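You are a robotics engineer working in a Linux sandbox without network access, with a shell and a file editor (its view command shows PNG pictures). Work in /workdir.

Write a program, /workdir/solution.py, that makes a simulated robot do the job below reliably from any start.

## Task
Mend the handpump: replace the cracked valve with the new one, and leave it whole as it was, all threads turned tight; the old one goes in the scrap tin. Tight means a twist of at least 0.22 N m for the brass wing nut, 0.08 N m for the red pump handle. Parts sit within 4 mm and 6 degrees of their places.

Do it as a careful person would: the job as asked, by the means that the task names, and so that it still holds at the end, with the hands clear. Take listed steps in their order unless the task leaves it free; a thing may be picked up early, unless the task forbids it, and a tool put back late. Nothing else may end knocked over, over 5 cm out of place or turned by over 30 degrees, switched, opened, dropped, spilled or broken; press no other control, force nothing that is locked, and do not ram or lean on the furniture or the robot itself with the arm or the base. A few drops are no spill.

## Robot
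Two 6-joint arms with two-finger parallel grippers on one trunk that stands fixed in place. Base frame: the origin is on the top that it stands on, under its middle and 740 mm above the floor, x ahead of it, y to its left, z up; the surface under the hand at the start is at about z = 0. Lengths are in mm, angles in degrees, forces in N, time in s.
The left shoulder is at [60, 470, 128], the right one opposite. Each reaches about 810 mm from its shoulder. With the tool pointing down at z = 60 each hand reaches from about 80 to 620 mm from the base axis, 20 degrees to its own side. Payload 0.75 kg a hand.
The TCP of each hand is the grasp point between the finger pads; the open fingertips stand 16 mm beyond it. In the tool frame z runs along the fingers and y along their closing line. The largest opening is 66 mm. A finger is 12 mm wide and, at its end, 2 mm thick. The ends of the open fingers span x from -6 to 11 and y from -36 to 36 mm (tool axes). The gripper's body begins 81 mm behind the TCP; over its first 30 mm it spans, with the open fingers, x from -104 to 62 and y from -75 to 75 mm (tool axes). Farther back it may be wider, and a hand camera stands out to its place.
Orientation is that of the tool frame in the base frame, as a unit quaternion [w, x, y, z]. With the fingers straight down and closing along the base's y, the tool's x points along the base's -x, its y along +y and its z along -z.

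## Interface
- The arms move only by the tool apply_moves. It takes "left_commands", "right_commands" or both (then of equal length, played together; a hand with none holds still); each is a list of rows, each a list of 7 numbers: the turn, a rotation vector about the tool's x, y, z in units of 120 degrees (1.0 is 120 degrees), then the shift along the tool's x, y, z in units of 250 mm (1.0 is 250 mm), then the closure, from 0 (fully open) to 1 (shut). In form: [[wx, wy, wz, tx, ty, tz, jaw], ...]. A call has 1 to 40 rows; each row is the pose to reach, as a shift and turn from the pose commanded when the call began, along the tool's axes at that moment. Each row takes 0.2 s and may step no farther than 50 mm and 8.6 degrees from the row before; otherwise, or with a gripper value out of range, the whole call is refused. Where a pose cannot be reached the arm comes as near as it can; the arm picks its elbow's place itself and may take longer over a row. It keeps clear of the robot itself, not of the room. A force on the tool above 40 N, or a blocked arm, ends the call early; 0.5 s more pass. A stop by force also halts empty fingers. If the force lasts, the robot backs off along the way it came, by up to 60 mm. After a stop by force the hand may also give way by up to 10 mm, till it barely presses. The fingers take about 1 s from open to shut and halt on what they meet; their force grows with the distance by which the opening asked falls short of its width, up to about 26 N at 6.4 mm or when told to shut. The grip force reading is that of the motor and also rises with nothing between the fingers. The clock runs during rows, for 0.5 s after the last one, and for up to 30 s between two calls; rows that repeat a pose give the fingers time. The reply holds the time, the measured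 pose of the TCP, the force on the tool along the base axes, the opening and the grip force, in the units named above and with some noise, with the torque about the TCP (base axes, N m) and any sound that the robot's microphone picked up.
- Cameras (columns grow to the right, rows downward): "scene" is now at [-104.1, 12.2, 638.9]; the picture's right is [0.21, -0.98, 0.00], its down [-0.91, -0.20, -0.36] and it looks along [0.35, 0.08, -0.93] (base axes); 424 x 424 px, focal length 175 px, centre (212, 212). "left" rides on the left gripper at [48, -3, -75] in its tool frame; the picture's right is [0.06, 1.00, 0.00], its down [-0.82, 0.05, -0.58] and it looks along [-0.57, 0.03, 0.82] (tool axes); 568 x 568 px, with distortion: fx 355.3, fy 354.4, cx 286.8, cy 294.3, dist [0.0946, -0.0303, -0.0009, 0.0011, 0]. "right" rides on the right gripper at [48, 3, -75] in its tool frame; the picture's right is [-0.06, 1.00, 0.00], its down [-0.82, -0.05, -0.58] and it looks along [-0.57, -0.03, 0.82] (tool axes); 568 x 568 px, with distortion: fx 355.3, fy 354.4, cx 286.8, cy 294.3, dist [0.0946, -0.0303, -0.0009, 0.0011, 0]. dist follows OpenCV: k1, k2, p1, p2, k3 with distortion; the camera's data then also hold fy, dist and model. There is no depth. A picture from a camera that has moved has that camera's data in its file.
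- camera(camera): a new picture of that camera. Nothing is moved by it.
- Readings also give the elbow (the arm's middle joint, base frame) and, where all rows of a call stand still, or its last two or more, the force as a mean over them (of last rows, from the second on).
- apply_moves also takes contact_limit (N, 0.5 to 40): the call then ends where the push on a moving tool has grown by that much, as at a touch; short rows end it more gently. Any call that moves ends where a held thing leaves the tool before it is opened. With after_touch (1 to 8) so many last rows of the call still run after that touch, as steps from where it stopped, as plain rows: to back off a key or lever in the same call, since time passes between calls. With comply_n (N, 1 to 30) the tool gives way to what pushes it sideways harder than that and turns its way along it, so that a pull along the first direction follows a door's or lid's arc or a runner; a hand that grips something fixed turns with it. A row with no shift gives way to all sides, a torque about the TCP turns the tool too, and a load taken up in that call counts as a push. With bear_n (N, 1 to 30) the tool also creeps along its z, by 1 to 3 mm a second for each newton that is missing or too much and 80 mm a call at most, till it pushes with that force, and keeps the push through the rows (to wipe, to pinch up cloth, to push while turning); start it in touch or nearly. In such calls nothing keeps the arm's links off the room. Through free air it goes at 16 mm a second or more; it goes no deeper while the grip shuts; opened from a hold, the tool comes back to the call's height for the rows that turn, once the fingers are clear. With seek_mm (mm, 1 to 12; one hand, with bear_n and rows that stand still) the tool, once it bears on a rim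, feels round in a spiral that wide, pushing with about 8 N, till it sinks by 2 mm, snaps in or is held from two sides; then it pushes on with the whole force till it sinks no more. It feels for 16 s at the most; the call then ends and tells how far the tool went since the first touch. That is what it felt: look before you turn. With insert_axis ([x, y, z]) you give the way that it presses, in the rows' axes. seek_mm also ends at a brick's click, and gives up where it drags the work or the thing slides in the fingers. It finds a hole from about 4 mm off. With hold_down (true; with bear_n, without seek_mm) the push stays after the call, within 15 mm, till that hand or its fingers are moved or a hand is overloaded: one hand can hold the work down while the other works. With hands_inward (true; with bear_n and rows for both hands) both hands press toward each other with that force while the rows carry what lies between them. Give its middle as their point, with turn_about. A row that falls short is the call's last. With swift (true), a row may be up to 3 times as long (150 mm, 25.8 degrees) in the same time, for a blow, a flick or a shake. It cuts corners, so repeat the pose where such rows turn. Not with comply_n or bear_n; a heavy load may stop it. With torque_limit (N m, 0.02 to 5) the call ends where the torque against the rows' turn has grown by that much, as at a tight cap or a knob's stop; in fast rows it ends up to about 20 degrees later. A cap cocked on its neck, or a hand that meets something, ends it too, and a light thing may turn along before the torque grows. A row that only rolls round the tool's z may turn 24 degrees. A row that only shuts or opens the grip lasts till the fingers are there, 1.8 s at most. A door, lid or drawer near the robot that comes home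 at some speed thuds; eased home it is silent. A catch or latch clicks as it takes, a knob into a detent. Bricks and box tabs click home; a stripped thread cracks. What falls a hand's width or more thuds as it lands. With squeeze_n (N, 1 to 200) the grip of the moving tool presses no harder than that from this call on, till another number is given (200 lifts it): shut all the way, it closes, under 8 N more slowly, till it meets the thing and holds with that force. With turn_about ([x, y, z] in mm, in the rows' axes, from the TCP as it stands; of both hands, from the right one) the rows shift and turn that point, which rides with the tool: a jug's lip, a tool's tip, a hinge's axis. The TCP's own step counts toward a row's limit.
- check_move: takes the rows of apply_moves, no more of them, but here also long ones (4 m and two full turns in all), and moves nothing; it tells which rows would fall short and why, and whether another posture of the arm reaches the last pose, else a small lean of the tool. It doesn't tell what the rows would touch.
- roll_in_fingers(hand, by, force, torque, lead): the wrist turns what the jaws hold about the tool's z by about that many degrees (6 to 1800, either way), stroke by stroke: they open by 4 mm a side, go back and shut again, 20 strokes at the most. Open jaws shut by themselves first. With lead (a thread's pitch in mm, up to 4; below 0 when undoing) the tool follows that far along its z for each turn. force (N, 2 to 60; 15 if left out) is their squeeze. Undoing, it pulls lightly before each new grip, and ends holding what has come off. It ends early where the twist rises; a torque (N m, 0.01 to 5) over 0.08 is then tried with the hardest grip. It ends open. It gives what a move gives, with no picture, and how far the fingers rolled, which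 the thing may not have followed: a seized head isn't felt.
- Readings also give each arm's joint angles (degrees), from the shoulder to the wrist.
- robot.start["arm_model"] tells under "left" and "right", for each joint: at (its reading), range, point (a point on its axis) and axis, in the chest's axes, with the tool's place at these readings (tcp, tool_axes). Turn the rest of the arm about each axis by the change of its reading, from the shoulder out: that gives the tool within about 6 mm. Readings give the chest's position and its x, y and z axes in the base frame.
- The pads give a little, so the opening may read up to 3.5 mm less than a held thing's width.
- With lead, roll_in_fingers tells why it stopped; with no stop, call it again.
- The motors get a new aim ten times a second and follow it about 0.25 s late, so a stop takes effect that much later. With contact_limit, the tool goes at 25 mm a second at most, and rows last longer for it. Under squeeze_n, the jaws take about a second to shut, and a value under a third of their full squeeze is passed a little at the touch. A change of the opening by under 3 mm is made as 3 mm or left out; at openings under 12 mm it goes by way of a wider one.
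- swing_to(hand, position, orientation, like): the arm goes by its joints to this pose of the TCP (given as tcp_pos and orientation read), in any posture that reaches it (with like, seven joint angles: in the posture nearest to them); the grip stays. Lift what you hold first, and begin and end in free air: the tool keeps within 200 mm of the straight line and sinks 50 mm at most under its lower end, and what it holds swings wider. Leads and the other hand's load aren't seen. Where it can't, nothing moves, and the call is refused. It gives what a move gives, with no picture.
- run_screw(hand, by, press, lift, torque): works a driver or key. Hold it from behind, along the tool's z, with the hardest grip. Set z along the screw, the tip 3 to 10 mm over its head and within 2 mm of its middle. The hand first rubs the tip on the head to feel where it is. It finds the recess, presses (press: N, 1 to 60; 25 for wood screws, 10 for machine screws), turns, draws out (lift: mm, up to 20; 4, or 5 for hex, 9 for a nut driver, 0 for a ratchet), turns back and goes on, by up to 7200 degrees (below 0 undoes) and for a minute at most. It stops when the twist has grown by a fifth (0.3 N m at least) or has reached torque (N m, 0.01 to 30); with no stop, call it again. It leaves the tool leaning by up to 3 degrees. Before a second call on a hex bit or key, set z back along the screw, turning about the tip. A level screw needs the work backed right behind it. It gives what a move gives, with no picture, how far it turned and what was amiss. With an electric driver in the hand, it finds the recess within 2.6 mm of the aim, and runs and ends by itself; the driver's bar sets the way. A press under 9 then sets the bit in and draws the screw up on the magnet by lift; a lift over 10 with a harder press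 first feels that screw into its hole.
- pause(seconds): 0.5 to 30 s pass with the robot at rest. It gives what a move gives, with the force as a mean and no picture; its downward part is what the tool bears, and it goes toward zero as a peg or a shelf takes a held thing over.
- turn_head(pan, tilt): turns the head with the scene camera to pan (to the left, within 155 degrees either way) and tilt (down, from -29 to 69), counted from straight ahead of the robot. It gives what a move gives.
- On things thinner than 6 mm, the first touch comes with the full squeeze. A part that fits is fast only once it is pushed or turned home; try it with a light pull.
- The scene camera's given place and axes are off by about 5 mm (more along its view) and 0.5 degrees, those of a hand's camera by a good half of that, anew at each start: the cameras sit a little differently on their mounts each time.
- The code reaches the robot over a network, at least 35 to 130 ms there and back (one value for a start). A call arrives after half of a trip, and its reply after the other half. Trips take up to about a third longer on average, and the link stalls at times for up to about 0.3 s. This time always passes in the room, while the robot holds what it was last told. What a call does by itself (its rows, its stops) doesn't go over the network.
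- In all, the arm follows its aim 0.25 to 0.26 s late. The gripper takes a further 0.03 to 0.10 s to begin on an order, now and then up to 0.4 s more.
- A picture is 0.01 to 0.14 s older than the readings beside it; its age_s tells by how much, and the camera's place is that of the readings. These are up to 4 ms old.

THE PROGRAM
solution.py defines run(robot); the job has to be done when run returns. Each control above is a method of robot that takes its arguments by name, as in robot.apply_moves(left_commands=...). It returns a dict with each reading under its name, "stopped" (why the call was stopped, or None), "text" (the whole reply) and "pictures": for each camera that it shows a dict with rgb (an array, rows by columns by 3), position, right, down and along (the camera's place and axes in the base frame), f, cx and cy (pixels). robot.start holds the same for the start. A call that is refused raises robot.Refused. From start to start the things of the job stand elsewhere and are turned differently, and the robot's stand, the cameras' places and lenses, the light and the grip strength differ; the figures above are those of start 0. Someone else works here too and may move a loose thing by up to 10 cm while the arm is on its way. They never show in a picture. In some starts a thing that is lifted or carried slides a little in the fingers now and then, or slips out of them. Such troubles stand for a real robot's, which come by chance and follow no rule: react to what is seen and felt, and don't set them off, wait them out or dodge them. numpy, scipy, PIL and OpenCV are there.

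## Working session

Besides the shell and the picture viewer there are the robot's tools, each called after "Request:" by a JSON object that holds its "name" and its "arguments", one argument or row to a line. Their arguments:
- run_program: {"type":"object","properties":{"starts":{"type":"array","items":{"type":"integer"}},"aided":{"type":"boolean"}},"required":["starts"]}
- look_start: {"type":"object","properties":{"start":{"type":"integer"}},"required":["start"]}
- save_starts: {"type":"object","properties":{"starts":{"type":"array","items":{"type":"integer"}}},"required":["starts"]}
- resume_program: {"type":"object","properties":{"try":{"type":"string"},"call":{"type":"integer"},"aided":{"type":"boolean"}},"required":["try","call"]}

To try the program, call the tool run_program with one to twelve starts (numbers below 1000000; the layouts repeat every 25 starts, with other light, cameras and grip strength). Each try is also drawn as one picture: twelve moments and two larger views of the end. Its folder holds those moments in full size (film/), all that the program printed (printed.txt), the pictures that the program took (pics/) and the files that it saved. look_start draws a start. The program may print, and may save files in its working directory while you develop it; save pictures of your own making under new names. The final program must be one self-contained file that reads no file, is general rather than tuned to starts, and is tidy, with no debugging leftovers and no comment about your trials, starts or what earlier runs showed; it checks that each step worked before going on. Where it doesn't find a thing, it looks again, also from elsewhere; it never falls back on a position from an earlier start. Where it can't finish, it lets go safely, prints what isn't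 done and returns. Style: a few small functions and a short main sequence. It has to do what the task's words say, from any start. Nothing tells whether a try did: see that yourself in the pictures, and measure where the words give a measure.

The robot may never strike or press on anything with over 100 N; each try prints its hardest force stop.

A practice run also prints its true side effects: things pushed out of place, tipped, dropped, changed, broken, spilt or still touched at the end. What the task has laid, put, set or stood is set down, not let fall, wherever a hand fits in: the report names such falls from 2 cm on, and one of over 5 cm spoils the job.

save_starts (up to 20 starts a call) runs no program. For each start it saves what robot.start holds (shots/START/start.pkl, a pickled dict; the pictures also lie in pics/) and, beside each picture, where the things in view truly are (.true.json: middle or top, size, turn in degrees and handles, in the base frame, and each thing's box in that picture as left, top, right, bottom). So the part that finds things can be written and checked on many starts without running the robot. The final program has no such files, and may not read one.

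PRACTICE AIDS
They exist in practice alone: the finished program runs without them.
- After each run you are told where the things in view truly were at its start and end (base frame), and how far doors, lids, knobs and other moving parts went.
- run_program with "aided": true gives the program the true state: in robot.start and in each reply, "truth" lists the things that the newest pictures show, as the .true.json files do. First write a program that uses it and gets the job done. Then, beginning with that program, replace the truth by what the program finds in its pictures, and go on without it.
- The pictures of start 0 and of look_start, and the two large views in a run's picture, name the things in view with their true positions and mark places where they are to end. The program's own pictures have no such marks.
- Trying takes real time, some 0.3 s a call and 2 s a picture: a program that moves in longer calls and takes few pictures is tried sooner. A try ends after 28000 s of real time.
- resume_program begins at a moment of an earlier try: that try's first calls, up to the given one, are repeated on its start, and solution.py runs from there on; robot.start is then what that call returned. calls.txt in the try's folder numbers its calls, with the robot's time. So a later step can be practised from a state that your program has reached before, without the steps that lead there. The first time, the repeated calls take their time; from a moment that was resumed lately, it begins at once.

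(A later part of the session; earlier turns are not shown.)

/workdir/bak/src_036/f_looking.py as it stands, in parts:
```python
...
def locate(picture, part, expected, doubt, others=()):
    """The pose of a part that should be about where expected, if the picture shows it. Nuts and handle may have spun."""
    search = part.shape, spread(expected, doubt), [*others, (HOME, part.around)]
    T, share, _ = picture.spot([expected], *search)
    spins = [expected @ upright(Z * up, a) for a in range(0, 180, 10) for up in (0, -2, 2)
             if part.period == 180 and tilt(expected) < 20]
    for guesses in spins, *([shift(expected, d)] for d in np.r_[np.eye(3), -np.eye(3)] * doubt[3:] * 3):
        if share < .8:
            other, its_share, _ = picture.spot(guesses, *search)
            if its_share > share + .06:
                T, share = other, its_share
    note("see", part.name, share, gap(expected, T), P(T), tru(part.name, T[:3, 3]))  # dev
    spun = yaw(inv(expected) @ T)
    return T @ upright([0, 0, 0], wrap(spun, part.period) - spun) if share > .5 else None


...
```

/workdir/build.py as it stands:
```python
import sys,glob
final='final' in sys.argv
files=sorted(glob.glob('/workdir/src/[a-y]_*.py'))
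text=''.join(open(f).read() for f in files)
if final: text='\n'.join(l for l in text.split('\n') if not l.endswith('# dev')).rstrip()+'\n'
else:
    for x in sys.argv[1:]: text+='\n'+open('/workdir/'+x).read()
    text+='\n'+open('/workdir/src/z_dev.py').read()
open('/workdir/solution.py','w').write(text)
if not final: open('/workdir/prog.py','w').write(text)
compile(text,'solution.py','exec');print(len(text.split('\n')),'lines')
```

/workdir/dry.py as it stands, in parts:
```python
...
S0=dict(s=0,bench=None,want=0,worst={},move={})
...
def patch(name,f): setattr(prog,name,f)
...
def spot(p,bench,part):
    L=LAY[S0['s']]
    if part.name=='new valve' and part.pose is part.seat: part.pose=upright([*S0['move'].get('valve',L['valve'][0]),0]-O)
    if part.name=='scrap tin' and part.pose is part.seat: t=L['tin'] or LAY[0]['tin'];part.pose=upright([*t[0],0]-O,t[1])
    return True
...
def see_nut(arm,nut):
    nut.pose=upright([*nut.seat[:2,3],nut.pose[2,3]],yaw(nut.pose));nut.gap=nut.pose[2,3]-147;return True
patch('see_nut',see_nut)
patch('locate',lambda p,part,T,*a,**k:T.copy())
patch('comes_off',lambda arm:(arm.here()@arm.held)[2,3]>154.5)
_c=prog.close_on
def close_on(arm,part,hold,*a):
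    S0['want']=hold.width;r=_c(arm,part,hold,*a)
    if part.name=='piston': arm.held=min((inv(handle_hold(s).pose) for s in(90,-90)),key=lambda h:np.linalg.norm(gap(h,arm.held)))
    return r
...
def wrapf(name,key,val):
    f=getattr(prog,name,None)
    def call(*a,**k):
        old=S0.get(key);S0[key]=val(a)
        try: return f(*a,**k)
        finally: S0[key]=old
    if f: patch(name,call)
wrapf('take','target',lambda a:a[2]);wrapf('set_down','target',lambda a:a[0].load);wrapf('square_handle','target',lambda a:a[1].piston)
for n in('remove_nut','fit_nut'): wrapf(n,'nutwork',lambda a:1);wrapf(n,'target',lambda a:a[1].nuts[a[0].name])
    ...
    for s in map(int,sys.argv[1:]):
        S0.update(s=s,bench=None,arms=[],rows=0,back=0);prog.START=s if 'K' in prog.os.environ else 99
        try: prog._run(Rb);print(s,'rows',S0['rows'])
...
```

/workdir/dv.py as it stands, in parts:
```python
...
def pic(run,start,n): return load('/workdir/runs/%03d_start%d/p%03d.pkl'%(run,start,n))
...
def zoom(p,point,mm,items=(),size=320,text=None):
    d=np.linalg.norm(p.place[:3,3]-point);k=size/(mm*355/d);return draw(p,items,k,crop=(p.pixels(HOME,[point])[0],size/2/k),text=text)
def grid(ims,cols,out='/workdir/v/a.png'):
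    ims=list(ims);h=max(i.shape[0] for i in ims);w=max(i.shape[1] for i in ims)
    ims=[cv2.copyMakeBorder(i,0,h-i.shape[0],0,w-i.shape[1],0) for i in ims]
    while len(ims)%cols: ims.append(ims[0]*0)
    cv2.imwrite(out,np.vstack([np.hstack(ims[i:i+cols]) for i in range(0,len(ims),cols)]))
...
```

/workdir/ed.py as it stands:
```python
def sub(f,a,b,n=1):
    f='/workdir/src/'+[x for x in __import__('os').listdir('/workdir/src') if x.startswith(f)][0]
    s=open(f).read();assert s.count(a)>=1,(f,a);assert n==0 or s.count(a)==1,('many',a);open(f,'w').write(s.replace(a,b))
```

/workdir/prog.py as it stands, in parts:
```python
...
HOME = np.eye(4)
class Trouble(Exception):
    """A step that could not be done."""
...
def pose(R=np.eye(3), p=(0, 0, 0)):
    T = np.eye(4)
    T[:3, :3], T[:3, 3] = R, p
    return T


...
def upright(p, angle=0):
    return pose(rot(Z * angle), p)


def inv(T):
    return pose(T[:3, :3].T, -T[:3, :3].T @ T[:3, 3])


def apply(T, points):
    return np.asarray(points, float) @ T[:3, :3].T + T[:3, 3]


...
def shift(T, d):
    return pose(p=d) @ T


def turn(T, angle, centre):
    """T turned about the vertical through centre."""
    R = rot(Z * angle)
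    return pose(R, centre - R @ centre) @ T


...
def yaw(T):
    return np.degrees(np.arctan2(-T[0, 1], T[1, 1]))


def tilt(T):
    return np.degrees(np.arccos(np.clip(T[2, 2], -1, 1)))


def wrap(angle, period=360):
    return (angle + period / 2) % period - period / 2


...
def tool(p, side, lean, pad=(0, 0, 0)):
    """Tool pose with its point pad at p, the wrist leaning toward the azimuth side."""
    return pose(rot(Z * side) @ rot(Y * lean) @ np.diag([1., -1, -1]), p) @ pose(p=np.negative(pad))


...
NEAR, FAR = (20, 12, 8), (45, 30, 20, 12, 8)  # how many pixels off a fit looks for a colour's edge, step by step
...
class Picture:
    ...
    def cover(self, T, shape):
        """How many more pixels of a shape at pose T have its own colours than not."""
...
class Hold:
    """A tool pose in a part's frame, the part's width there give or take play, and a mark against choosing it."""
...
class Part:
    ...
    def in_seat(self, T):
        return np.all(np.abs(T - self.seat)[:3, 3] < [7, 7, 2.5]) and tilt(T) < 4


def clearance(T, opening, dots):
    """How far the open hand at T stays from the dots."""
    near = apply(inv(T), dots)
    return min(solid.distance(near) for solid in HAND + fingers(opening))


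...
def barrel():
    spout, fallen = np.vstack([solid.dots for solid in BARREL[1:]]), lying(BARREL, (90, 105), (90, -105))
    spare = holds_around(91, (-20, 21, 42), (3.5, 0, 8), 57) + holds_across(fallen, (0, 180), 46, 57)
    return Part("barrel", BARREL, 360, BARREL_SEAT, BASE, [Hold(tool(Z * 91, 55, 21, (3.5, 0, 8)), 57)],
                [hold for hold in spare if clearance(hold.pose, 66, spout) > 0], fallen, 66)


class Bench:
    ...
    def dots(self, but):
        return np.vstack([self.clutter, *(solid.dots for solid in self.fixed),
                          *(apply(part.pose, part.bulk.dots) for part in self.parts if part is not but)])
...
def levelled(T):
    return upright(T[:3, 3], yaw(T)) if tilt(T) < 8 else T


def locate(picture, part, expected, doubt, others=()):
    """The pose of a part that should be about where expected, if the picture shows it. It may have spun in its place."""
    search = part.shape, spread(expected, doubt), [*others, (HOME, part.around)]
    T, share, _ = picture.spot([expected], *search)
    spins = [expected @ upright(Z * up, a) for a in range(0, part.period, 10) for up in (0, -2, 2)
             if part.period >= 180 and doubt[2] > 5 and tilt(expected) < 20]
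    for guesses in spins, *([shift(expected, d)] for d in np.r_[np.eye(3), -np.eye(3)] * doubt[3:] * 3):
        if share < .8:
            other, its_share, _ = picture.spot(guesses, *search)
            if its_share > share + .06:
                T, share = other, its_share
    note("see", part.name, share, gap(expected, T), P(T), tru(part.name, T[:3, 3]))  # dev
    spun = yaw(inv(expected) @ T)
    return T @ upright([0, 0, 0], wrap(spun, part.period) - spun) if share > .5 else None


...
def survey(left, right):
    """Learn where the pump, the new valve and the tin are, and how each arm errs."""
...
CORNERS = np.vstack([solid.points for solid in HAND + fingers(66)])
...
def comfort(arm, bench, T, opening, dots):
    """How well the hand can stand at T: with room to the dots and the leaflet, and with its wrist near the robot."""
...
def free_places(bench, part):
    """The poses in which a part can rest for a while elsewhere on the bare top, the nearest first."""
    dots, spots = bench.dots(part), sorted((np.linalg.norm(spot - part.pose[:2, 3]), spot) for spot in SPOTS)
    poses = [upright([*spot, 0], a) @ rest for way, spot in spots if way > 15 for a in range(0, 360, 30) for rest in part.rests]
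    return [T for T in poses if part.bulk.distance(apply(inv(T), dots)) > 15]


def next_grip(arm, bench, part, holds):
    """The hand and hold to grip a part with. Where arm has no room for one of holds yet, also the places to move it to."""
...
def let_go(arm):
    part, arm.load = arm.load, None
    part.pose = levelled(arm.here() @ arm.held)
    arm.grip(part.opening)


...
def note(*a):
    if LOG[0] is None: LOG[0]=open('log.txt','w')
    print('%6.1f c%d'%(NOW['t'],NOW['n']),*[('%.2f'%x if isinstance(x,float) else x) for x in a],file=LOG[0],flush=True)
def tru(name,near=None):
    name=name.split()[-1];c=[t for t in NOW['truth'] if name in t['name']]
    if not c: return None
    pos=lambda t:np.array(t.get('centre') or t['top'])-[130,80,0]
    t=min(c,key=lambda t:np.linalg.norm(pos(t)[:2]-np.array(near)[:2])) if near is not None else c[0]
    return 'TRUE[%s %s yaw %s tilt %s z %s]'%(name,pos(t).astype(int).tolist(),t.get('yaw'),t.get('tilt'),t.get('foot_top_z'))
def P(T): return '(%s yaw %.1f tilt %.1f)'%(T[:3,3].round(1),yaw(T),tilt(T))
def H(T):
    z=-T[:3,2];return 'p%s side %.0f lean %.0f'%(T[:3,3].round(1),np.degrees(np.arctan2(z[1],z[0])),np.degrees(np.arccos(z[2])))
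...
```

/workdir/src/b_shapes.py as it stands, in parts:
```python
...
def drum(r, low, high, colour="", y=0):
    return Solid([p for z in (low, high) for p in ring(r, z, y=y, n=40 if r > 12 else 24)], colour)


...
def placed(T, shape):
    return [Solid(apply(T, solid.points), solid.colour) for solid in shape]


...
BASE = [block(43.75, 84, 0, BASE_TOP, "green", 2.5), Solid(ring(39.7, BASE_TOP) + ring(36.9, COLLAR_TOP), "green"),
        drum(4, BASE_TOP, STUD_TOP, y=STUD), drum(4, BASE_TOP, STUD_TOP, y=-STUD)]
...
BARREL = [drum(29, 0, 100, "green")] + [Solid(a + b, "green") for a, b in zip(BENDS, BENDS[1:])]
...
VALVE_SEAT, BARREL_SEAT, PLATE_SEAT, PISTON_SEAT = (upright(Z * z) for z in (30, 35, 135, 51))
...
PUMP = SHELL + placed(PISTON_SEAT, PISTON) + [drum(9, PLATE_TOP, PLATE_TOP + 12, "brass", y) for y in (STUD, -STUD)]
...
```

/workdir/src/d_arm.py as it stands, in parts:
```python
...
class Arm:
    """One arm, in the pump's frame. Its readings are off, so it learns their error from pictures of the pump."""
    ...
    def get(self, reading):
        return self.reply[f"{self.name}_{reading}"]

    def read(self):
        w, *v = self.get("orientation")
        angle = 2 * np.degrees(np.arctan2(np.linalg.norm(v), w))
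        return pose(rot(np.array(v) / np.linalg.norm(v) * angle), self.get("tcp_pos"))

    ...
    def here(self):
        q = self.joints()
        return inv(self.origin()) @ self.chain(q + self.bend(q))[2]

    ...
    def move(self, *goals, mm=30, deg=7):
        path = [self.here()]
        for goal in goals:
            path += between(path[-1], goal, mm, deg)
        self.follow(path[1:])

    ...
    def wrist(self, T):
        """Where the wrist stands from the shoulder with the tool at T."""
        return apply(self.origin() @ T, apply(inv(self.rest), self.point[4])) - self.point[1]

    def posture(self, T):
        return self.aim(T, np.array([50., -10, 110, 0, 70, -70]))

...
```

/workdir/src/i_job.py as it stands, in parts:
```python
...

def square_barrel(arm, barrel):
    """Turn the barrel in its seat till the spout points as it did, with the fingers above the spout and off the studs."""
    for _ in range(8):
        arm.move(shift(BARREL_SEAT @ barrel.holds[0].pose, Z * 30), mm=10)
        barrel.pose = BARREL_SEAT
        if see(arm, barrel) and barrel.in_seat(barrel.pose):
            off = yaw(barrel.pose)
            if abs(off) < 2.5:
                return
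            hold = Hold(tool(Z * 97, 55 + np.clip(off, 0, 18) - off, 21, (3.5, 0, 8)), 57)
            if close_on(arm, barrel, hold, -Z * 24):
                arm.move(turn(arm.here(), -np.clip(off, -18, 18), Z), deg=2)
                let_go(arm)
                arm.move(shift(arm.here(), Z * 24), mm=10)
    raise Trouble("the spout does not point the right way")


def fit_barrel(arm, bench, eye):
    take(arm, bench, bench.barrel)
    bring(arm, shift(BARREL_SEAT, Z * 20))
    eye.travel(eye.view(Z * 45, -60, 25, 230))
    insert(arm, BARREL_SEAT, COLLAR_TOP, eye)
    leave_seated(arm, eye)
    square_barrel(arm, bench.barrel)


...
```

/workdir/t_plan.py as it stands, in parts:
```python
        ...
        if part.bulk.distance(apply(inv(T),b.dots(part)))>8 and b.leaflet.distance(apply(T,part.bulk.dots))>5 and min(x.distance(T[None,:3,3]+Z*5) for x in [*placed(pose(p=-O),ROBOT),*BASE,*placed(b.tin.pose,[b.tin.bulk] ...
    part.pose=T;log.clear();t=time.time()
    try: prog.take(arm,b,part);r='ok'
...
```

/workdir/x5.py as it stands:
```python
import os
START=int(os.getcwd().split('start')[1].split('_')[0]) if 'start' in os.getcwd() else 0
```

View /workdir/v/a.png

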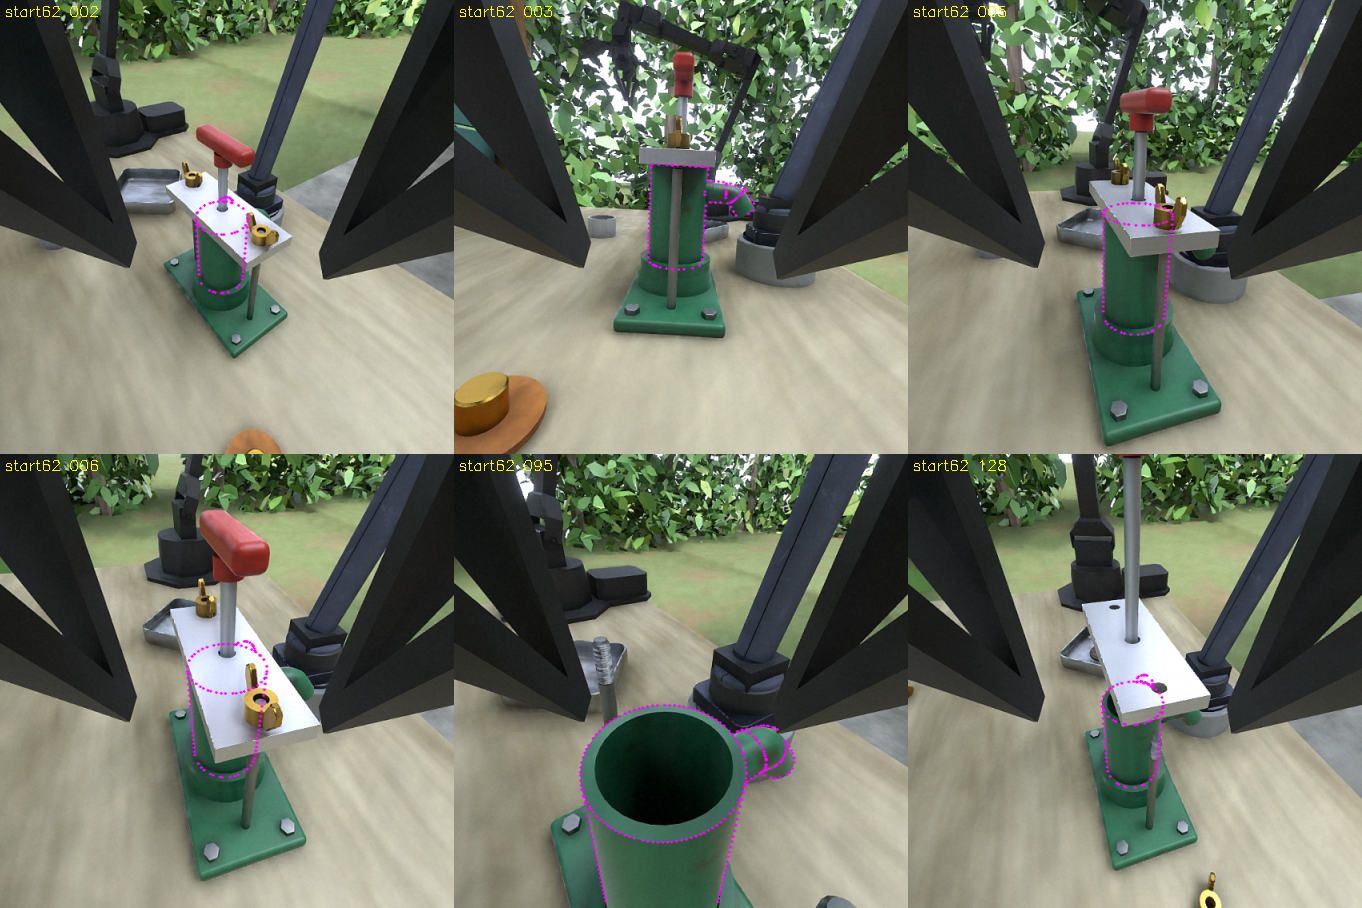

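```bash
cd /workdir; cat > e3.py <<'E'
from ed import sub
sub('f','''It may have spun in its place."""''','''Nuts and handle may have spun."""''')
sub('f','''for a in range(0, part.period, 10) for up in (0, -2, 2)
             if part.period >= 180 and doubt[2] > 5 and tilt(expected) < 20]''','''for a in range(0, 180, 10) for up in (0, -2, 2)
             if part.period == 180 and tilt(expected) < 20]''')
s=open('src/i_job.py').read();i=s.index('def square_barrel');j=s.index('def fit_barrel')
s=s[:i]+'''def see_spout(arm, barrel):
    """Measure how the barrel is turned in its seat; tells whether it is there."""
    picture = arm.picture()
    T = max((turn(BARREL_SEAT, a, Z) for a in range(-60, 61, 3)), key=lambda T: picture.cover(HOME, BASE + placed(T, BARREL)))
    T, share, _ = picture.spot([turn(T, a, Z) for a in (-3, 0, 3)], BARREL, (1, 1, 3, 2, 2, 1), [(HOME, BASE)])
    note("spout", share, P(T), tru("barrel"))  # dev
    barrel.pose = levelled(T)
    return share > .5 and barrel.in_seat(T)


def square_barrel(arm, barrel):
    """Turn the barrel in its seat till the spout points as it did, with the fingers above the spout and off the studs."""
    for _ in range(8):
        arm.move(shift(arm.here(), Z * 10), shift(BARREL_SEAT @ barrel.holds[0].pose, Z * 30), mm=10)
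        if see_spout(arm, barrel):
            off = yaw(barrel.pose)
            if abs(off) < 3:
                return
            if close_on(arm, barrel, Hold(tool(Z * 97, 55 + np.clip(off, 0, 18) - off, 21, (3.5, 0, 8)), 57), -Z * 24):
                arm.move(turn(arm.here(), -np.clip(off, -18, 18), Z), deg=2)
                let_go(arm)
    raise Trouble("the spout does not point the right way")


'''+s[j:]
open('src/i_job.py','w').write(s)
s=open('dry.py').read()
s=s.replace("nut.gap=nut.pose[2,3]-147;","nut.gap=nut.pose[2,3]-147;").replace("patch('see_nut',see_nut)","""patch('see_nut',see_nut)
def see_spout(arm,b):
    if not S0.get('spun'): S0['spun']=1;b.pose=turn(BARREL_SEAT,float(prog.os.environ.get('SPIN',0))*(-1)**S0['s'],Z)
    return True
patch('see_spout',see_spout);""").replace("rows=0,back=0","rows=0,back=0,spun=0").replace("wrapf('square_handle'","wrapf('square_barrel','target',lambda a:a[1]);wrapf('square_handle'")
open('dry.py','w').write(s)
E
python3 e3.py && python3 build.py x5.py && cat > t_bar3.py <<'E'
from dv import *
b=barrel()
class A:
    def picture(s): return p
for r,s in((36,61),(36,62),(36,64),(36,53),(36,58),(36,59),(36,55),(36,56),(36,57),(33,31),(33,32),(33,33),(33,36),(33,39),(33,40),(33,41),(33,43),(33,44)):
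    L=open('runs/%03d_start%d/log.txt'%(r,s)).read().split('\n');out=''
    first=lambda ck,w='left':int([l for l in L[[k for k,l in enumerate(L) if 'CHECKPOINT '+ck in l][0]:] if ' PIC ' in l and w in l][0].split()[3])
    p=pic(r,s,first('3'));print(see_spout(A(),b),'%.1f'%yaw(b.pose),end='; ')
E
python3 t_bar3.py; echo;  V=. SPIN=25 LIM=4 ./dr "13 0 2" "10 3 9"
```

```text
1532 lines
True 0.2; True 0.1; True 0.1; True 0.1; True 0.2; True -0.1; True 0.0; True 0.3; True 0.2; True 0.1; True 0.1; True 0.3; True 0.0; True 0.2; True 0.1; True 0.1; True 0.5; True 0.2; 

13 left nut 12 @0,135,20 48; right nut 12 @300,-250,-90 48; take piston right 12 0 -65 55; piston 12 @270,-380,-65 55; barrel 12 @45,-150,20 21; old 12 @195,-158,135 27; take old right 18 0 -35 42; old 12 @-95,-298,10 42; take new left -11 72 -5 39; new 12 @80,120,55 39; take new left 20 0 90 27; take piston right 18 0 -65 55; r
0 left nut 12 @0,135,20 48; right nut 12 @300,-250,-90 48; take piston right 12 0 -65 55; piston 12 @270,-380,-65 55; barrel 12 @45,-150,20 21; old 12 @195,-158,135 27; take old right 18 0 -35 42; old 9 @-110,-224,0 42; take new left 21 0 60 27; take piston right 18 0 -65 55; rows 3605
2 left nut 12 @0,135,60 48; right nut 12 @300,-250,-90 48; take piston right 12 0 -65 55; piston 12 @270,-380,-65 55; barrel 12 @45,-150,20 21; old 12 @195,-158,135 27; take old right 18 0 -35 42; old 12 @-34,-357,20 42; take new left 10 48 40 42; new 12 @-40,220,-20 42; take new left 21 0 -30 27; take piston right 18 0 -65 55; 
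l pick_up/travel/fol new | studs 0 s13 [-91, 29, 92] 
l close_on/close_on/fol new | studs 0 s13 [-91, 29, 32] 
l travel/rise/fol new | studs 0 s13 [-91, 29, 34] 
10 left nut 12 @0,165,60 48; right nut 12 @300,-250,-90 48; take piston right 12 0 -65 55; piston 12 @270,-380,-65 55; barrel 12 @45,-150,20 21; old 12 @195,-158,135 27; take old right 18 0 -25 42; old 9 @-85,-236,-20 42; take new left 6 0 60 27; take piston right 18 0 -65 55; rows 3601
3 left nut 12 @0,135,20 48; right nut 12 @300,-250,-90 48; take piston right 12 0 -65 55; piston 12 @270,-380,-65 55; barrel 12 @45,-150,20 21; old 12 @195,-158,135 27; take old right 18 0 -35 42; old 12 @-17,-292,-90 42; take new left 10 0 -20 27; take piston right 18 0 -65 55; rows 3602
9 left nut 12 @0,135,20 48; right nut 12 @300,-250,-90 48; take piston right 12 0 -65 55; piston 12 @270,-380,-65 55; barrel 12 @45,-150,20 21; old 12 @195,-158,135 27; take old right 18 0 -35 42; old 12 @-101,-236,0 42; take new left 4 72 -30 47; new 12 @-40,220,-30 47; take new left 21 0 -30 27; take piston right 18 0 -65 55; 
l travel/rise/fol new | base 1 s10 [-27, 115, 34] 
```

```bash
cd /workdir; sed -i 's/^    part.pose=T;log.clear()/    if "AT" in prog.os.environ: T=upright([*eval(prog.os.environ["AT"]),0],rng.uniform(0,360))@rest\n    part.pose=T;log.clear()/' t_plan.py; (AT="-34,253" timeout 250 python3 t_plan.py nutL_ 1 8 > v/a.txt 2>&1 & timeout 250 python3 t_plan.py nutL_ 2 9 > v/b.txt 2>&1; wait; cut -c1-150 v/a.txt v/b.txt)
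```

```text
(no output)
```

```bash
cd /workdir; cat > t_one.py <<'E'
from dry import *
import time,cProfile,pstats
S0.update(s=10,bench=None,arms=[],rows=0)
L,R=Arm(Rb,'left'),Arm(Rb,'right');b=prog.survey(L,R);n=b.nuts['left']
n.pose=upright([-34,253,0],float(sys.argv[1]))@n.rests[int(sys.argv[2])];t=time.time()
pr=cProfile.Profile();pr.enable()
try: h,hold,g=prog.next_grip(L,b,n,n.holds);print(h.name,H(n.pose@hold.pose),hold.width,len(g))
except Trouble as e: print(e)
pr.disable();print(time.time()-t,len(n.spare));pstats.Stats(pr).sort_stats('cumtime').print_stats(8)
E
(timeout 200 python3 -u t_one.py 30 1 > v/a.txt 2>&1 & timeout 200 python3 -u t_one.py 100 2 > v/b.txt 2>&1; wait; cut -c1-150 v/a.txt| grep -v '^$'; head -2 v/b.txt)
```

```text
no hand can get at the left wing nut
49.25033760070801 86
         23372873 function calls (23372870 primitive calls) in 49.249 seconds
   Ordered by: cumulative time
   List reduced from 209 to 8 due to restriction <8>
   ncalls  tottime  percall  cumtime  percall filename:lineno(function)
        1    0.013    0.013   49.249   49.249 /workdir/prog.py:895(next_grip)
     3444    0.021    0.000   41.647    0.012 {built-in method builtins.any}
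   112647    0.273    0.000   41.557    0.000 /workdir/prog.py:899(suits)
   112647    0.222    0.000   41.262    0.000 /workdir/prog.py:877(comfort)
    66155    0.051    0.000   27.548    0.000 /workdir/prog.py:910(<genexpr>)
     8303    0.019    0.000   22.621    0.003 /workdir/prog.py:543(posture)
     8303    0.044    0.000   22.586    0.003 /workdir/prog.py:419(aim)
    27040    7.280    0.000   22.337    0.001 /workdir/prog.py:127(distance)
no hand can get at the left wing nut
49.63907265663147 86
```

```bash
cd /workdir; cat > t_one.py <<'E'
from dry import *
S0.update(s=10,bench=None,arms=[],rows=0)
L,R=Arm(Rb,'left'),Arm(Rb,'right');b=prog.survey(L,R);n=b.nuts['left'];dots=b.dots(n)
for a in(30,100):
  n.pose=upright([-34,253,0],a)@n.rests[1]
  for h in n.spare:
    T=n.pose@h.pose
    if apply(T,CORNERS)[:,2].min()>-5 and abs(T[2,1])<.1: print(a,h.width,H(T),'yaw %.0f'%yaw(T),L.wrist(T).round(),L.posture(T).round() if abs(wrap(yaw(T)+120))<91 else '', '%.0f %.0f'%(comfort(L,b,T,52,dots),clearance(T,52,dots)))
E
python3 t_one.py | cut -c1-170; ./lg 36 60 "left wing nut|TROUBLE" 200 | grep -A8 slipped | head -12
```

```text
30 37.5 p[-27.8 256.6  13. ] side -150 lean 42 yaw -150 [ -74. -201.   33.] [110.   2. 149. -28.  66. -19.] -99 -2
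30 37.5 p[-26.  257.6  15.8] side -150 lean 20 yaw -150 [ -15. -167.   75.] [ 95. -16. 156. -20.  54. -41.] -99 -7
30 37.5 p[-23.6 259.   17.5] side 155 lean 0 yaw -150 [  46. -131.   89.] [ 71. -26. 160.  -0.  46. -79.] -99 -6
30 37.5 p[-20.9 260.6  18.2] side 30 lean 20 yaw -150 [108. -96.  78.] [  41.  -22.  160.   24.   51. -126.] -99 -7
30 37.5 p[-17.5 262.5  17.5] side 30 lean 45 yaw -150 [175. -57.  31.] [  18.   -1.  155.   36.   64. -159.] -99 -13
30 37.5 p[-13.4 264.9  13. ] side 30 lean 42 yaw 30 [172. -58.  33.]  -99 -15
30 37.5 p[-15.2 263.9  15.8] side 30 lean 20 yaw 30 [114. -92.  75.]  -99 -9
30 37.5 p[-17.5 262.5  17.5] side 155 lean 0 yaw 30 [  53. -128.   89.]  -99 -6
30 37.5 p[-20.3 260.9  18.2] side -150 lean 20 yaw 30 [  -9. -163.   78.]  -99 -7
30 37.5 p[-23.7 259.   17.5] side -150 lean 45 yaw 30 [ -76. -202.   31.]  -99 -2
30 11.5 p[-24.6 248.8  13. ] side -60 lean 42 yaw -60 [ 112. -257.   33.] [ 66.  11. 136.   4.  75.   4.] 8 9
30 11.5 p[-25.7 250.6  15.8] side -60 lean 20 yaw -60 [  79. -199.   75.] [ 68.  -7. 147.   3.  60.   6.] 19 20
30 11.5 p[-27.1 253.   17.5] side 155 lean 0 yaw -60 [  43. -137.   89.] [ 73. -25. 159.   0.  46.  13.] 0 0
30 11.5 p[-28.6 255.7  18.2] side 120 lean 20 yaw -60 [  7. -75.  78.] [ 84. -44. 171. -14.  36.  35.] -99 -7
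30 11.5 p[-30.6 259.1  17.5] side 120 lean 45 yaw -60 [-31.  -9.  31.] [164. -43. 183. -49.  65. 136.] -99 -14
30 11.5 p[-33.  263.2  13. ] side 120 lean 42 yaw 120 [-30. -11.  33.]  -99 -15
30 11.5 p[-31.9 261.4  15.8] side 120 lean 20 yaw 120 [  4. -70.  75.]  -99 -9
30 11.5 p[-30.6 259.   17.5] side 155 lean 0 yaw 120 [  39. -131.   89.]  -99 10
30 11.5 p[-29.  256.3  18.2] side -60 lean 20 yaw 120 [  75. -193.   78.]  -99 32
30 11.5 p[-27.  252.9  17.5] side -60 lean 45 yaw 120 [ 113. -260.   31.]  -99 22
30 11.5 p[-25.7 250.6  15.7] side -60 lean 20 yaw -60 [  79. -199.   75.] [ 68.  -7. 147.   3.  60.   6.] 19 20
30 11.5 p[-27.2 253.2  17.5] side 120 lean 2 yaw -60 [  39. -131.   89.] [ 73. -27. 160.  -1.  45.  14.] -2 -1
30 11.5 p[-28.8 255.9  18.1] side 120 lean 22 yaw -60 [  4. -70.  75.] [ 87. -45. 172. -17.  35.  39.] -99 -9
30 11.5 p[-30.3 258.7  17.6] side 120 lean 42 yaw -60 [-27. -16.  38.] [150. -50. 182. -50.  60. 121.] -99 -14
30 11.5 p[-32.9 263.2  12.9] side 120 lean 42 yaw 120 [-30. -11.  33.]  -99 -15
30 11.5 p[-32.  261.6  15.5] side 120 lean 22 yaw 120 [  0. -64.  73.]  -99 -11
30 11.5 p[-30.7 259.3  17.3] side 120 lean 2 yaw 120 [  36. -125.   89.]  -99 9
30 11.5 p[-28.8 255.9  18.1] side -60 lean 23 yaw 120 [  80. -202.   74.]  -99 31
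100 37.5 p[-35.2 260.1  13. ] side -80 lean 42 yaw -80 [  58. -262.   33.] [ 78.   9. 138.  -2.  74.  -1.] -99 -6
100 37.5 p[-35.6 262.1  15.8] side -80 lean 20 yaw -80 [  46. -195.   75.] [ 77. -10. 150.  -1.  60.  -3.] -99 16
100 37.5 p[-36.1 264.8  17.5] side -10 lean 0 yaw -80 [  34. -126.   89.] [ 75. -29. 161.  -0.  47.  -5.] -99 0
100 37.5 p[-36.6 267.9  18.2] side 100 lean 20 yaw -80 [ 22. -55.  78.] [ 69. -51. 173.   6.  39. -15.] -99 -7
100 37.5 p[-37.3 271.8  17.5] side 100 lean 45 yaw -80 [ 8. 21. 31.] [ -68.  -53.  184.   22.   89. -157.] -99 -12
100 37.5 p[-38.1 276.5  13. ] side 100 lean 42 yaw 100 [ 9. 18. 33.]  -99 -11
100 37.5 p[-37.8 274.4  15.8] side 100 lean 20 yaw 100 [ 20. -48.  75.]  -99 -9
100 37.5 p[-37.3 271.7  17.5] side -10 lean 0 yaw 100 [  33. -118.   89.]  -99 2
100 37.5 p[-36.8 268.6  18.2] side -80 lean 20 yaw 100 [  45. -189.   78.]  -99 21
100 37.5 p[-36.1 264.7  17.5] side -80 lean 45 yaw 100 [  58. -264.   31.]  -99 11
100 11.5 p[-26.8 260.4  13. ] side 10 lean 42 yaw 10 [ 175. -107.   33.]  -99 -8
100 11.5 p[-28.9 260.   15.8] side 10 lean 20 yaw 10 [ 108. -118.   75.]  -99 -8
100 11.5 p[-31.6 259.5  17.5] side -10 lean 0 yaw 10 [  39. -131.   89.]  -99 -7
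100 11.5 p[-34.7 259.   18.2] side -170 lean 20 yaw 10 [ -32. -143.   78.]  -99 -8
100 11.5 p[-38.6 258.3  17.5] side -170 lean 45 yaw 10 [-108. -156.   31.]  -99 -13
100 11.5 p[-43.2 257.5  13. ] side -170 lean 42 yaw -170 [-105. -156.   33.] [124.  -1. 155. -33.  63. -21.] -99 -13
100 11.5 p[-41.2 257.8  15.8] side -170 lean 20 yaw -170 [ -39. -144.   75.] [105. -20. 159. -23.  52. -49.] -99 -8
100 11.5 p[-38.5 258.3  17.5] side -10 lean 0 yaw -170 [  31. -132.   89.] [ 77. -27. 160.  -0.  47. -93.] -99 -8
100 11.5 p[-35.4 258.8  18.2] side 10 lean 20 yaw -170 [ 102. -120.   78.] [  50.  -19.  158.   21.   54. -135.] -99 -8
100 11.5 p[-31.5 259.5  17.5] side 10 lean 45 yaw -170 [ 177. -106.   31.] [  31.    2.  151.   30.   67. -161.] -99 -8
100 11.5 p[-28.9 260.   15.7] side 10 lean 20 yaw 10 [ 108. -118.   75.]  -99 -8
100 11.5 p[-31.9 259.5  17.5] side -170 lean 2 yaw 10 [  31. -132.   89.]  -99 -8
100 11.5 p[-35.  258.9  18.1] side -170 lean 22 yaw 10 [ -39. -144.   75.]  -99 -9
100 11.5 p[-38.1 258.4  17.6] side -170 lean 42 yaw 10 [-100. -155.   38.]  -99 -13
100 11.5 p[-43.2 257.5  12.9] side -170 lean 42 yaw -170 [-105. -156.   33.] [124.  -1. 155. -33.  63. -21.] -99 -13
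100 11.5 p[-41.4 257.8  15.5] side -170 lean 22 yaw -170 [ -45. -145.   73.] [107. -19. 159. -25.  53. -45.] -99 -10
100 11.5 p[-38.8 258.2  17.3] side -170 lean 2 yaw -170 [  24. -133.   89.] [ 80. -27. 160.  -3.  47. -88.] -99 -8
100 11.5 p[-34.9 258.9  18.1] side 10 lean 23 yaw -170 [ 112. -118.   74.] [  46.  -17.  157.   23.   55. -140.] -99 -9
878.6 c651 TROUBLE the piston slipped from the right hand p[-1. -0.5 281. ] side -64 lean 54 F[0.0, -0.4, -0.7] M[0.03, -0.01, 0.0] w0.0/22.3
1252.6 c972 take left nut left 19.95 0 p[-25.9 200. 20.2] side 21 lean 48
1260.1 c977 see left nut 0.81 [0.13 0.02 -0.88 0.64 0.56 -0.12] ([-30.9 198.7 -0.4] yaw 20.5 t0.1) T[nut [-30, 198, 12] yaw -160.0 t0 z [0.0, 23.0]]
1263.5 c980 grip left nut 16.80 [0.05 -0.06 -0.09 -0.32 0.14 0.68] p[-27. 199.7 19.5] side 21 lean 48 F[1.4, -0.6, 2.2] M[0.05, -0.04, 0.05] w16.8/31.6 T[nut [-30, 197, 12] yaw -160.0 t0 z [0.0, 23.0]
1268.9 c981 TROUBLE the left nut slipped from the left hand p[-27.8 200.4 236.7] side 21 lean 48 F[0.1, 0.1, -1.0] M[-0.03, -0.07, 0.01] w0.0/20.2
1273.9 c986 spot left nut 0.70 149.02 1.00 ([-31.3 249.2 0. ] yaw 165.8 t0.2) T[nut [-34, 253, 9] yaw 171.0 t90 z [-7.0, 24.0]]
1273.9 c986 spot left nut 0.83 279.50 0.93 ([-36.8 241. 9. ] yaw 83.8 t90.0) T[nut [-34, 253, 9] yaw 171.0 t90 z [-7.0, 24.0]]
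1273.9 c986 spot left nut 0.83 112.83 0.93 ([-33.9 241. 9. ] yaw 78.3 t89.9) T[nut [-34, 253, 9] yaw 171.0 t90 z [-7.0, 24.0]]
1273.9 c986 spot left nut 0.72 172.31 0.93 ([-36.7 240.9 9. ] yaw 10.7 t90.0) T[nut [-34, 253, 9] yaw 171.0 t90 z [-7.0, 24.0]]
1273.9 c986 spot left nut 0.52 130.05 0.98 ([-31. 245.3 14.1] yaw 17.6 t123.1) T[nut [-34, 253, 9] yaw 171.0 t90 z [-7.0, 24.0]]
1273.9 c986 spot left nut 0.59 110.95 1.00 ([-27.3 249.1 22.5] yaw -15.5 t180.0) T[nut [-34, 253, 9] yaw 171.0 t90 z [-7.0, 24.0]]
1273.9 c986 found left nut ([-36.8 241. 9. ] yaw 83.8 t90.0) T[nut [-34, 253, 9] yaw 171.0 t90 z [-7.0, 24.0]]
```

```bash
cd /workdir; cat > t_one.py <<'E'
from dry import *
import dv
p=dv.pic(36,62,2);T=p.spot([HOME],PUMP,[3,3,3,10,10,10],rough=FAR)[0];p.place=inv(T)@p.place;p.in_front=[]
q=dv.pic(36,62,128);q.in_front=[]
sh=[drum(98,0,14),drum(62,0,110)];dv.grid([dv.zoom(x,np.array([-70,-550,60]),500,[(upright([-70,-550,0]),sh)],500) for x in(p,q)],2)
S0.update(s=10,bench=None,arms=[],rows=0)
L,R=Arm(Rb,'left'),Arm(Rb,'right');b=prog.survey(L,R);n=b.nuts['left'];dots=b.dots(n)
n.pose=upright([-34,253,0],30)@n.rests[1]
pl=free_places(b,n);print(len(pl),{tuple(T[:2,3].round()) for T in pl})
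su=lambda h,T:comfort(L,b,T@h.pose,52,dots)-h.mark
g=[T for T in pl if any(su(h,T)>5 for h in n.holds)];print(len(g))
hs=[h for h in n.holds+n.spare if any(su(h,T)>5 for T in g)];print([(h.width,H(h.pose)[-17:]) for h in hs])
E
python3 t_one.py | cut -c1-1500
```

```text
681 {(np.float64(-40.0), np.float64(220.0)), (np.float64(100.0), np.float64(-160.0)), (np.float64(-10.0), np.float64(165.0)), (np.float64(20.0), np.float64(210.0)), (np.float64(80.0), np.float64(120.0)), (np.float64(195.0), np.float64(-158.0)), (np.float64(270.0), np.float64(-380.0)), (np.float64(215.0), np.float64(-130.0)), (np.float64(200.0), np.float64(-380.0)), (np.float64(45.0), np.float64(-150.0)), (np.float64(300.0), np.float64(-250.0))}
8
[(16.8, '] side -0 lean 48'), (38.8, '] side 90 lean 48'), (16.8, ' side 180 lean 48'), (38.8, ' side -90 lean 48'), (38.8, ' side -90 lean 25'), (38.8, '] side 90 lean 25'), (38.8, '] side 90 lean 25'), (38.8, ' side -90 lean 25'), (37.5, ' side 112 lean 48'), (37.5, 'side -112 lean 48'), (37.5, '] side 90 lean 48')]
```

View /workdir/v/a.png

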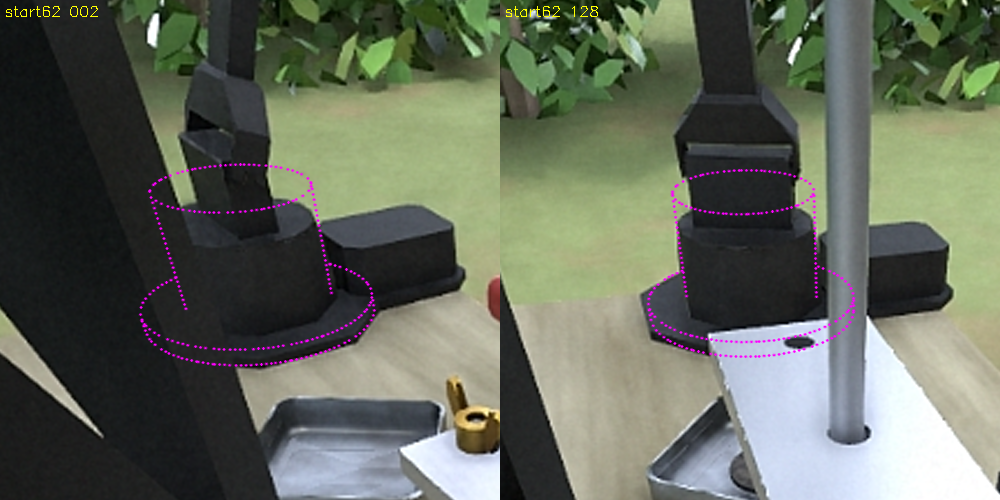

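```bash
cd /workdir; cat > e3.py <<'E'
from ed import sub
sub('b','''ROBOT = [drum(52, 0, 45), drum(32, 45, 400), *placed(upright([60, 0, 0]), [drum(95, 0, 90, y=y) for y in (470, -470)])]''',
'''ROBOT = [drum(52, 0, 45), drum(32, 45, 400),
         *placed(upright([60, 0, 0]), [drum(r, 0, high, y=y) for r, high in ((105, 14), (66, 110)) for y in (470, -470)])]''')
E
python3 e3.py; python3 build.py x5.py; cat > t_one.py <<'E'
from dry import *
import time
S0.update(s=10,bench=None,arms=[],rows=0)
L,R=Arm(Rb,'left'),Arm(Rb,'right');b=prog.survey(L,R);n=b.nuts['left'];dots=b.dots(n)
n.pose=upright([-34,253,0],30)@n.rests[1]
pl=free_places(b,n);t=time.time()
su=lambda a,h,T:comfort(a,b,T@h.pose,52,dots)-h.mark-3*(a is R)
gr=[(L,h) for h in n.holds]
for k in range(3):
    g=[T for T in pl if any(su(*x,T)>5 for x in gr)]
    gr=[(a,h) for a in(L,R) for h in n.holds+n.spare if any(su(a,h,T)>5 for T in g)]
    print(len(g),len(gr),sum(h.width<12 for a,h in gr),max((su(*x,n.pose),x[1].width) for x in gr),time.time()-t)
print(sorted([su(L,h,T) for h in n.spare if h.width<12 for T in g[:40]])[-3:])
E
python3 -u t_one.py | cut -c1-300
```

```text
1533 lines
14 13 0 (-99, 38.8) 1.1039719581604004
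48 25 0 (-99, 38.8) 3.883931875228882
166 98 30 (-99, 38.8) 10.732950210571289
[-107, -107, -107]
```

```bash
cd /workdir; cat > e3.py <<'E'
from ed import sub
sub('e','6, 11.5, 3, 8)','6, 11.5, 3, 3)')
sub('g','range(0, 48, 12)','range(0, 72, 12)')
E
python3 e3.py; python3 build.py x5.py; (AT="-34,253" timeout 200 python3 -u t_plan.py nutL_ 1 5 > v/a.txt 2>&1 & timeout 200 python3 -u t_plan.py nutL_ 2 6 > v/b.txt 2>&1; wait; cut -c1-190 v/a.txt v/b.txt)
```

```text
1533 lines
11 [-34 253] t90  112 ok 32s l>:-15(-68 13) @80,120 t90(-90 13) l>:1(90 45) @215,-130 t0(150 45) l!:18(60 48)
21 [-34 253] t180 -174 FAIL no hand can get at the 67s l>:-47(6 20) @20,210,2 t180(30 20) l>:-27(52 48) @215,-130, t90(150 42)
7 [-34 253] t123   22 ok 57s l>:-37(117 0) @215,-130 t90(150 33) r>:-9(-30 45) @195,-158 t0(120 45) l>:8(120 25) @80,120 t0(150 25) l!:6(60 48)
20 [-33 167] t90  152 ok 36s l>:-26(-28 20) @140,-40, t90(120 20) r>:-8(-60 45) @215,-130 t0(128 45) l!:1(150 48)
3 [119 118] t90  141 ok 10s l>:9(141 45) @20,210 t0(-52 45) l!:20(60 48)
15 [  0 193] t90  -39 ok 9s l>:8(-39 42) @-10,165 t0(-8 48) l!:8(60 48)
4 [  0 221] t180  170 ok 49s l>:-4(12 48) @215,-130, t90(150 42) l>:-4(150 20) @80,120, t90(180 20) l>:-7(0 45) @20,210 t0(-52 45) l!:20(60 48)
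19 [100  81] t123  -54 FAIL no hand can get at the 64s 
```

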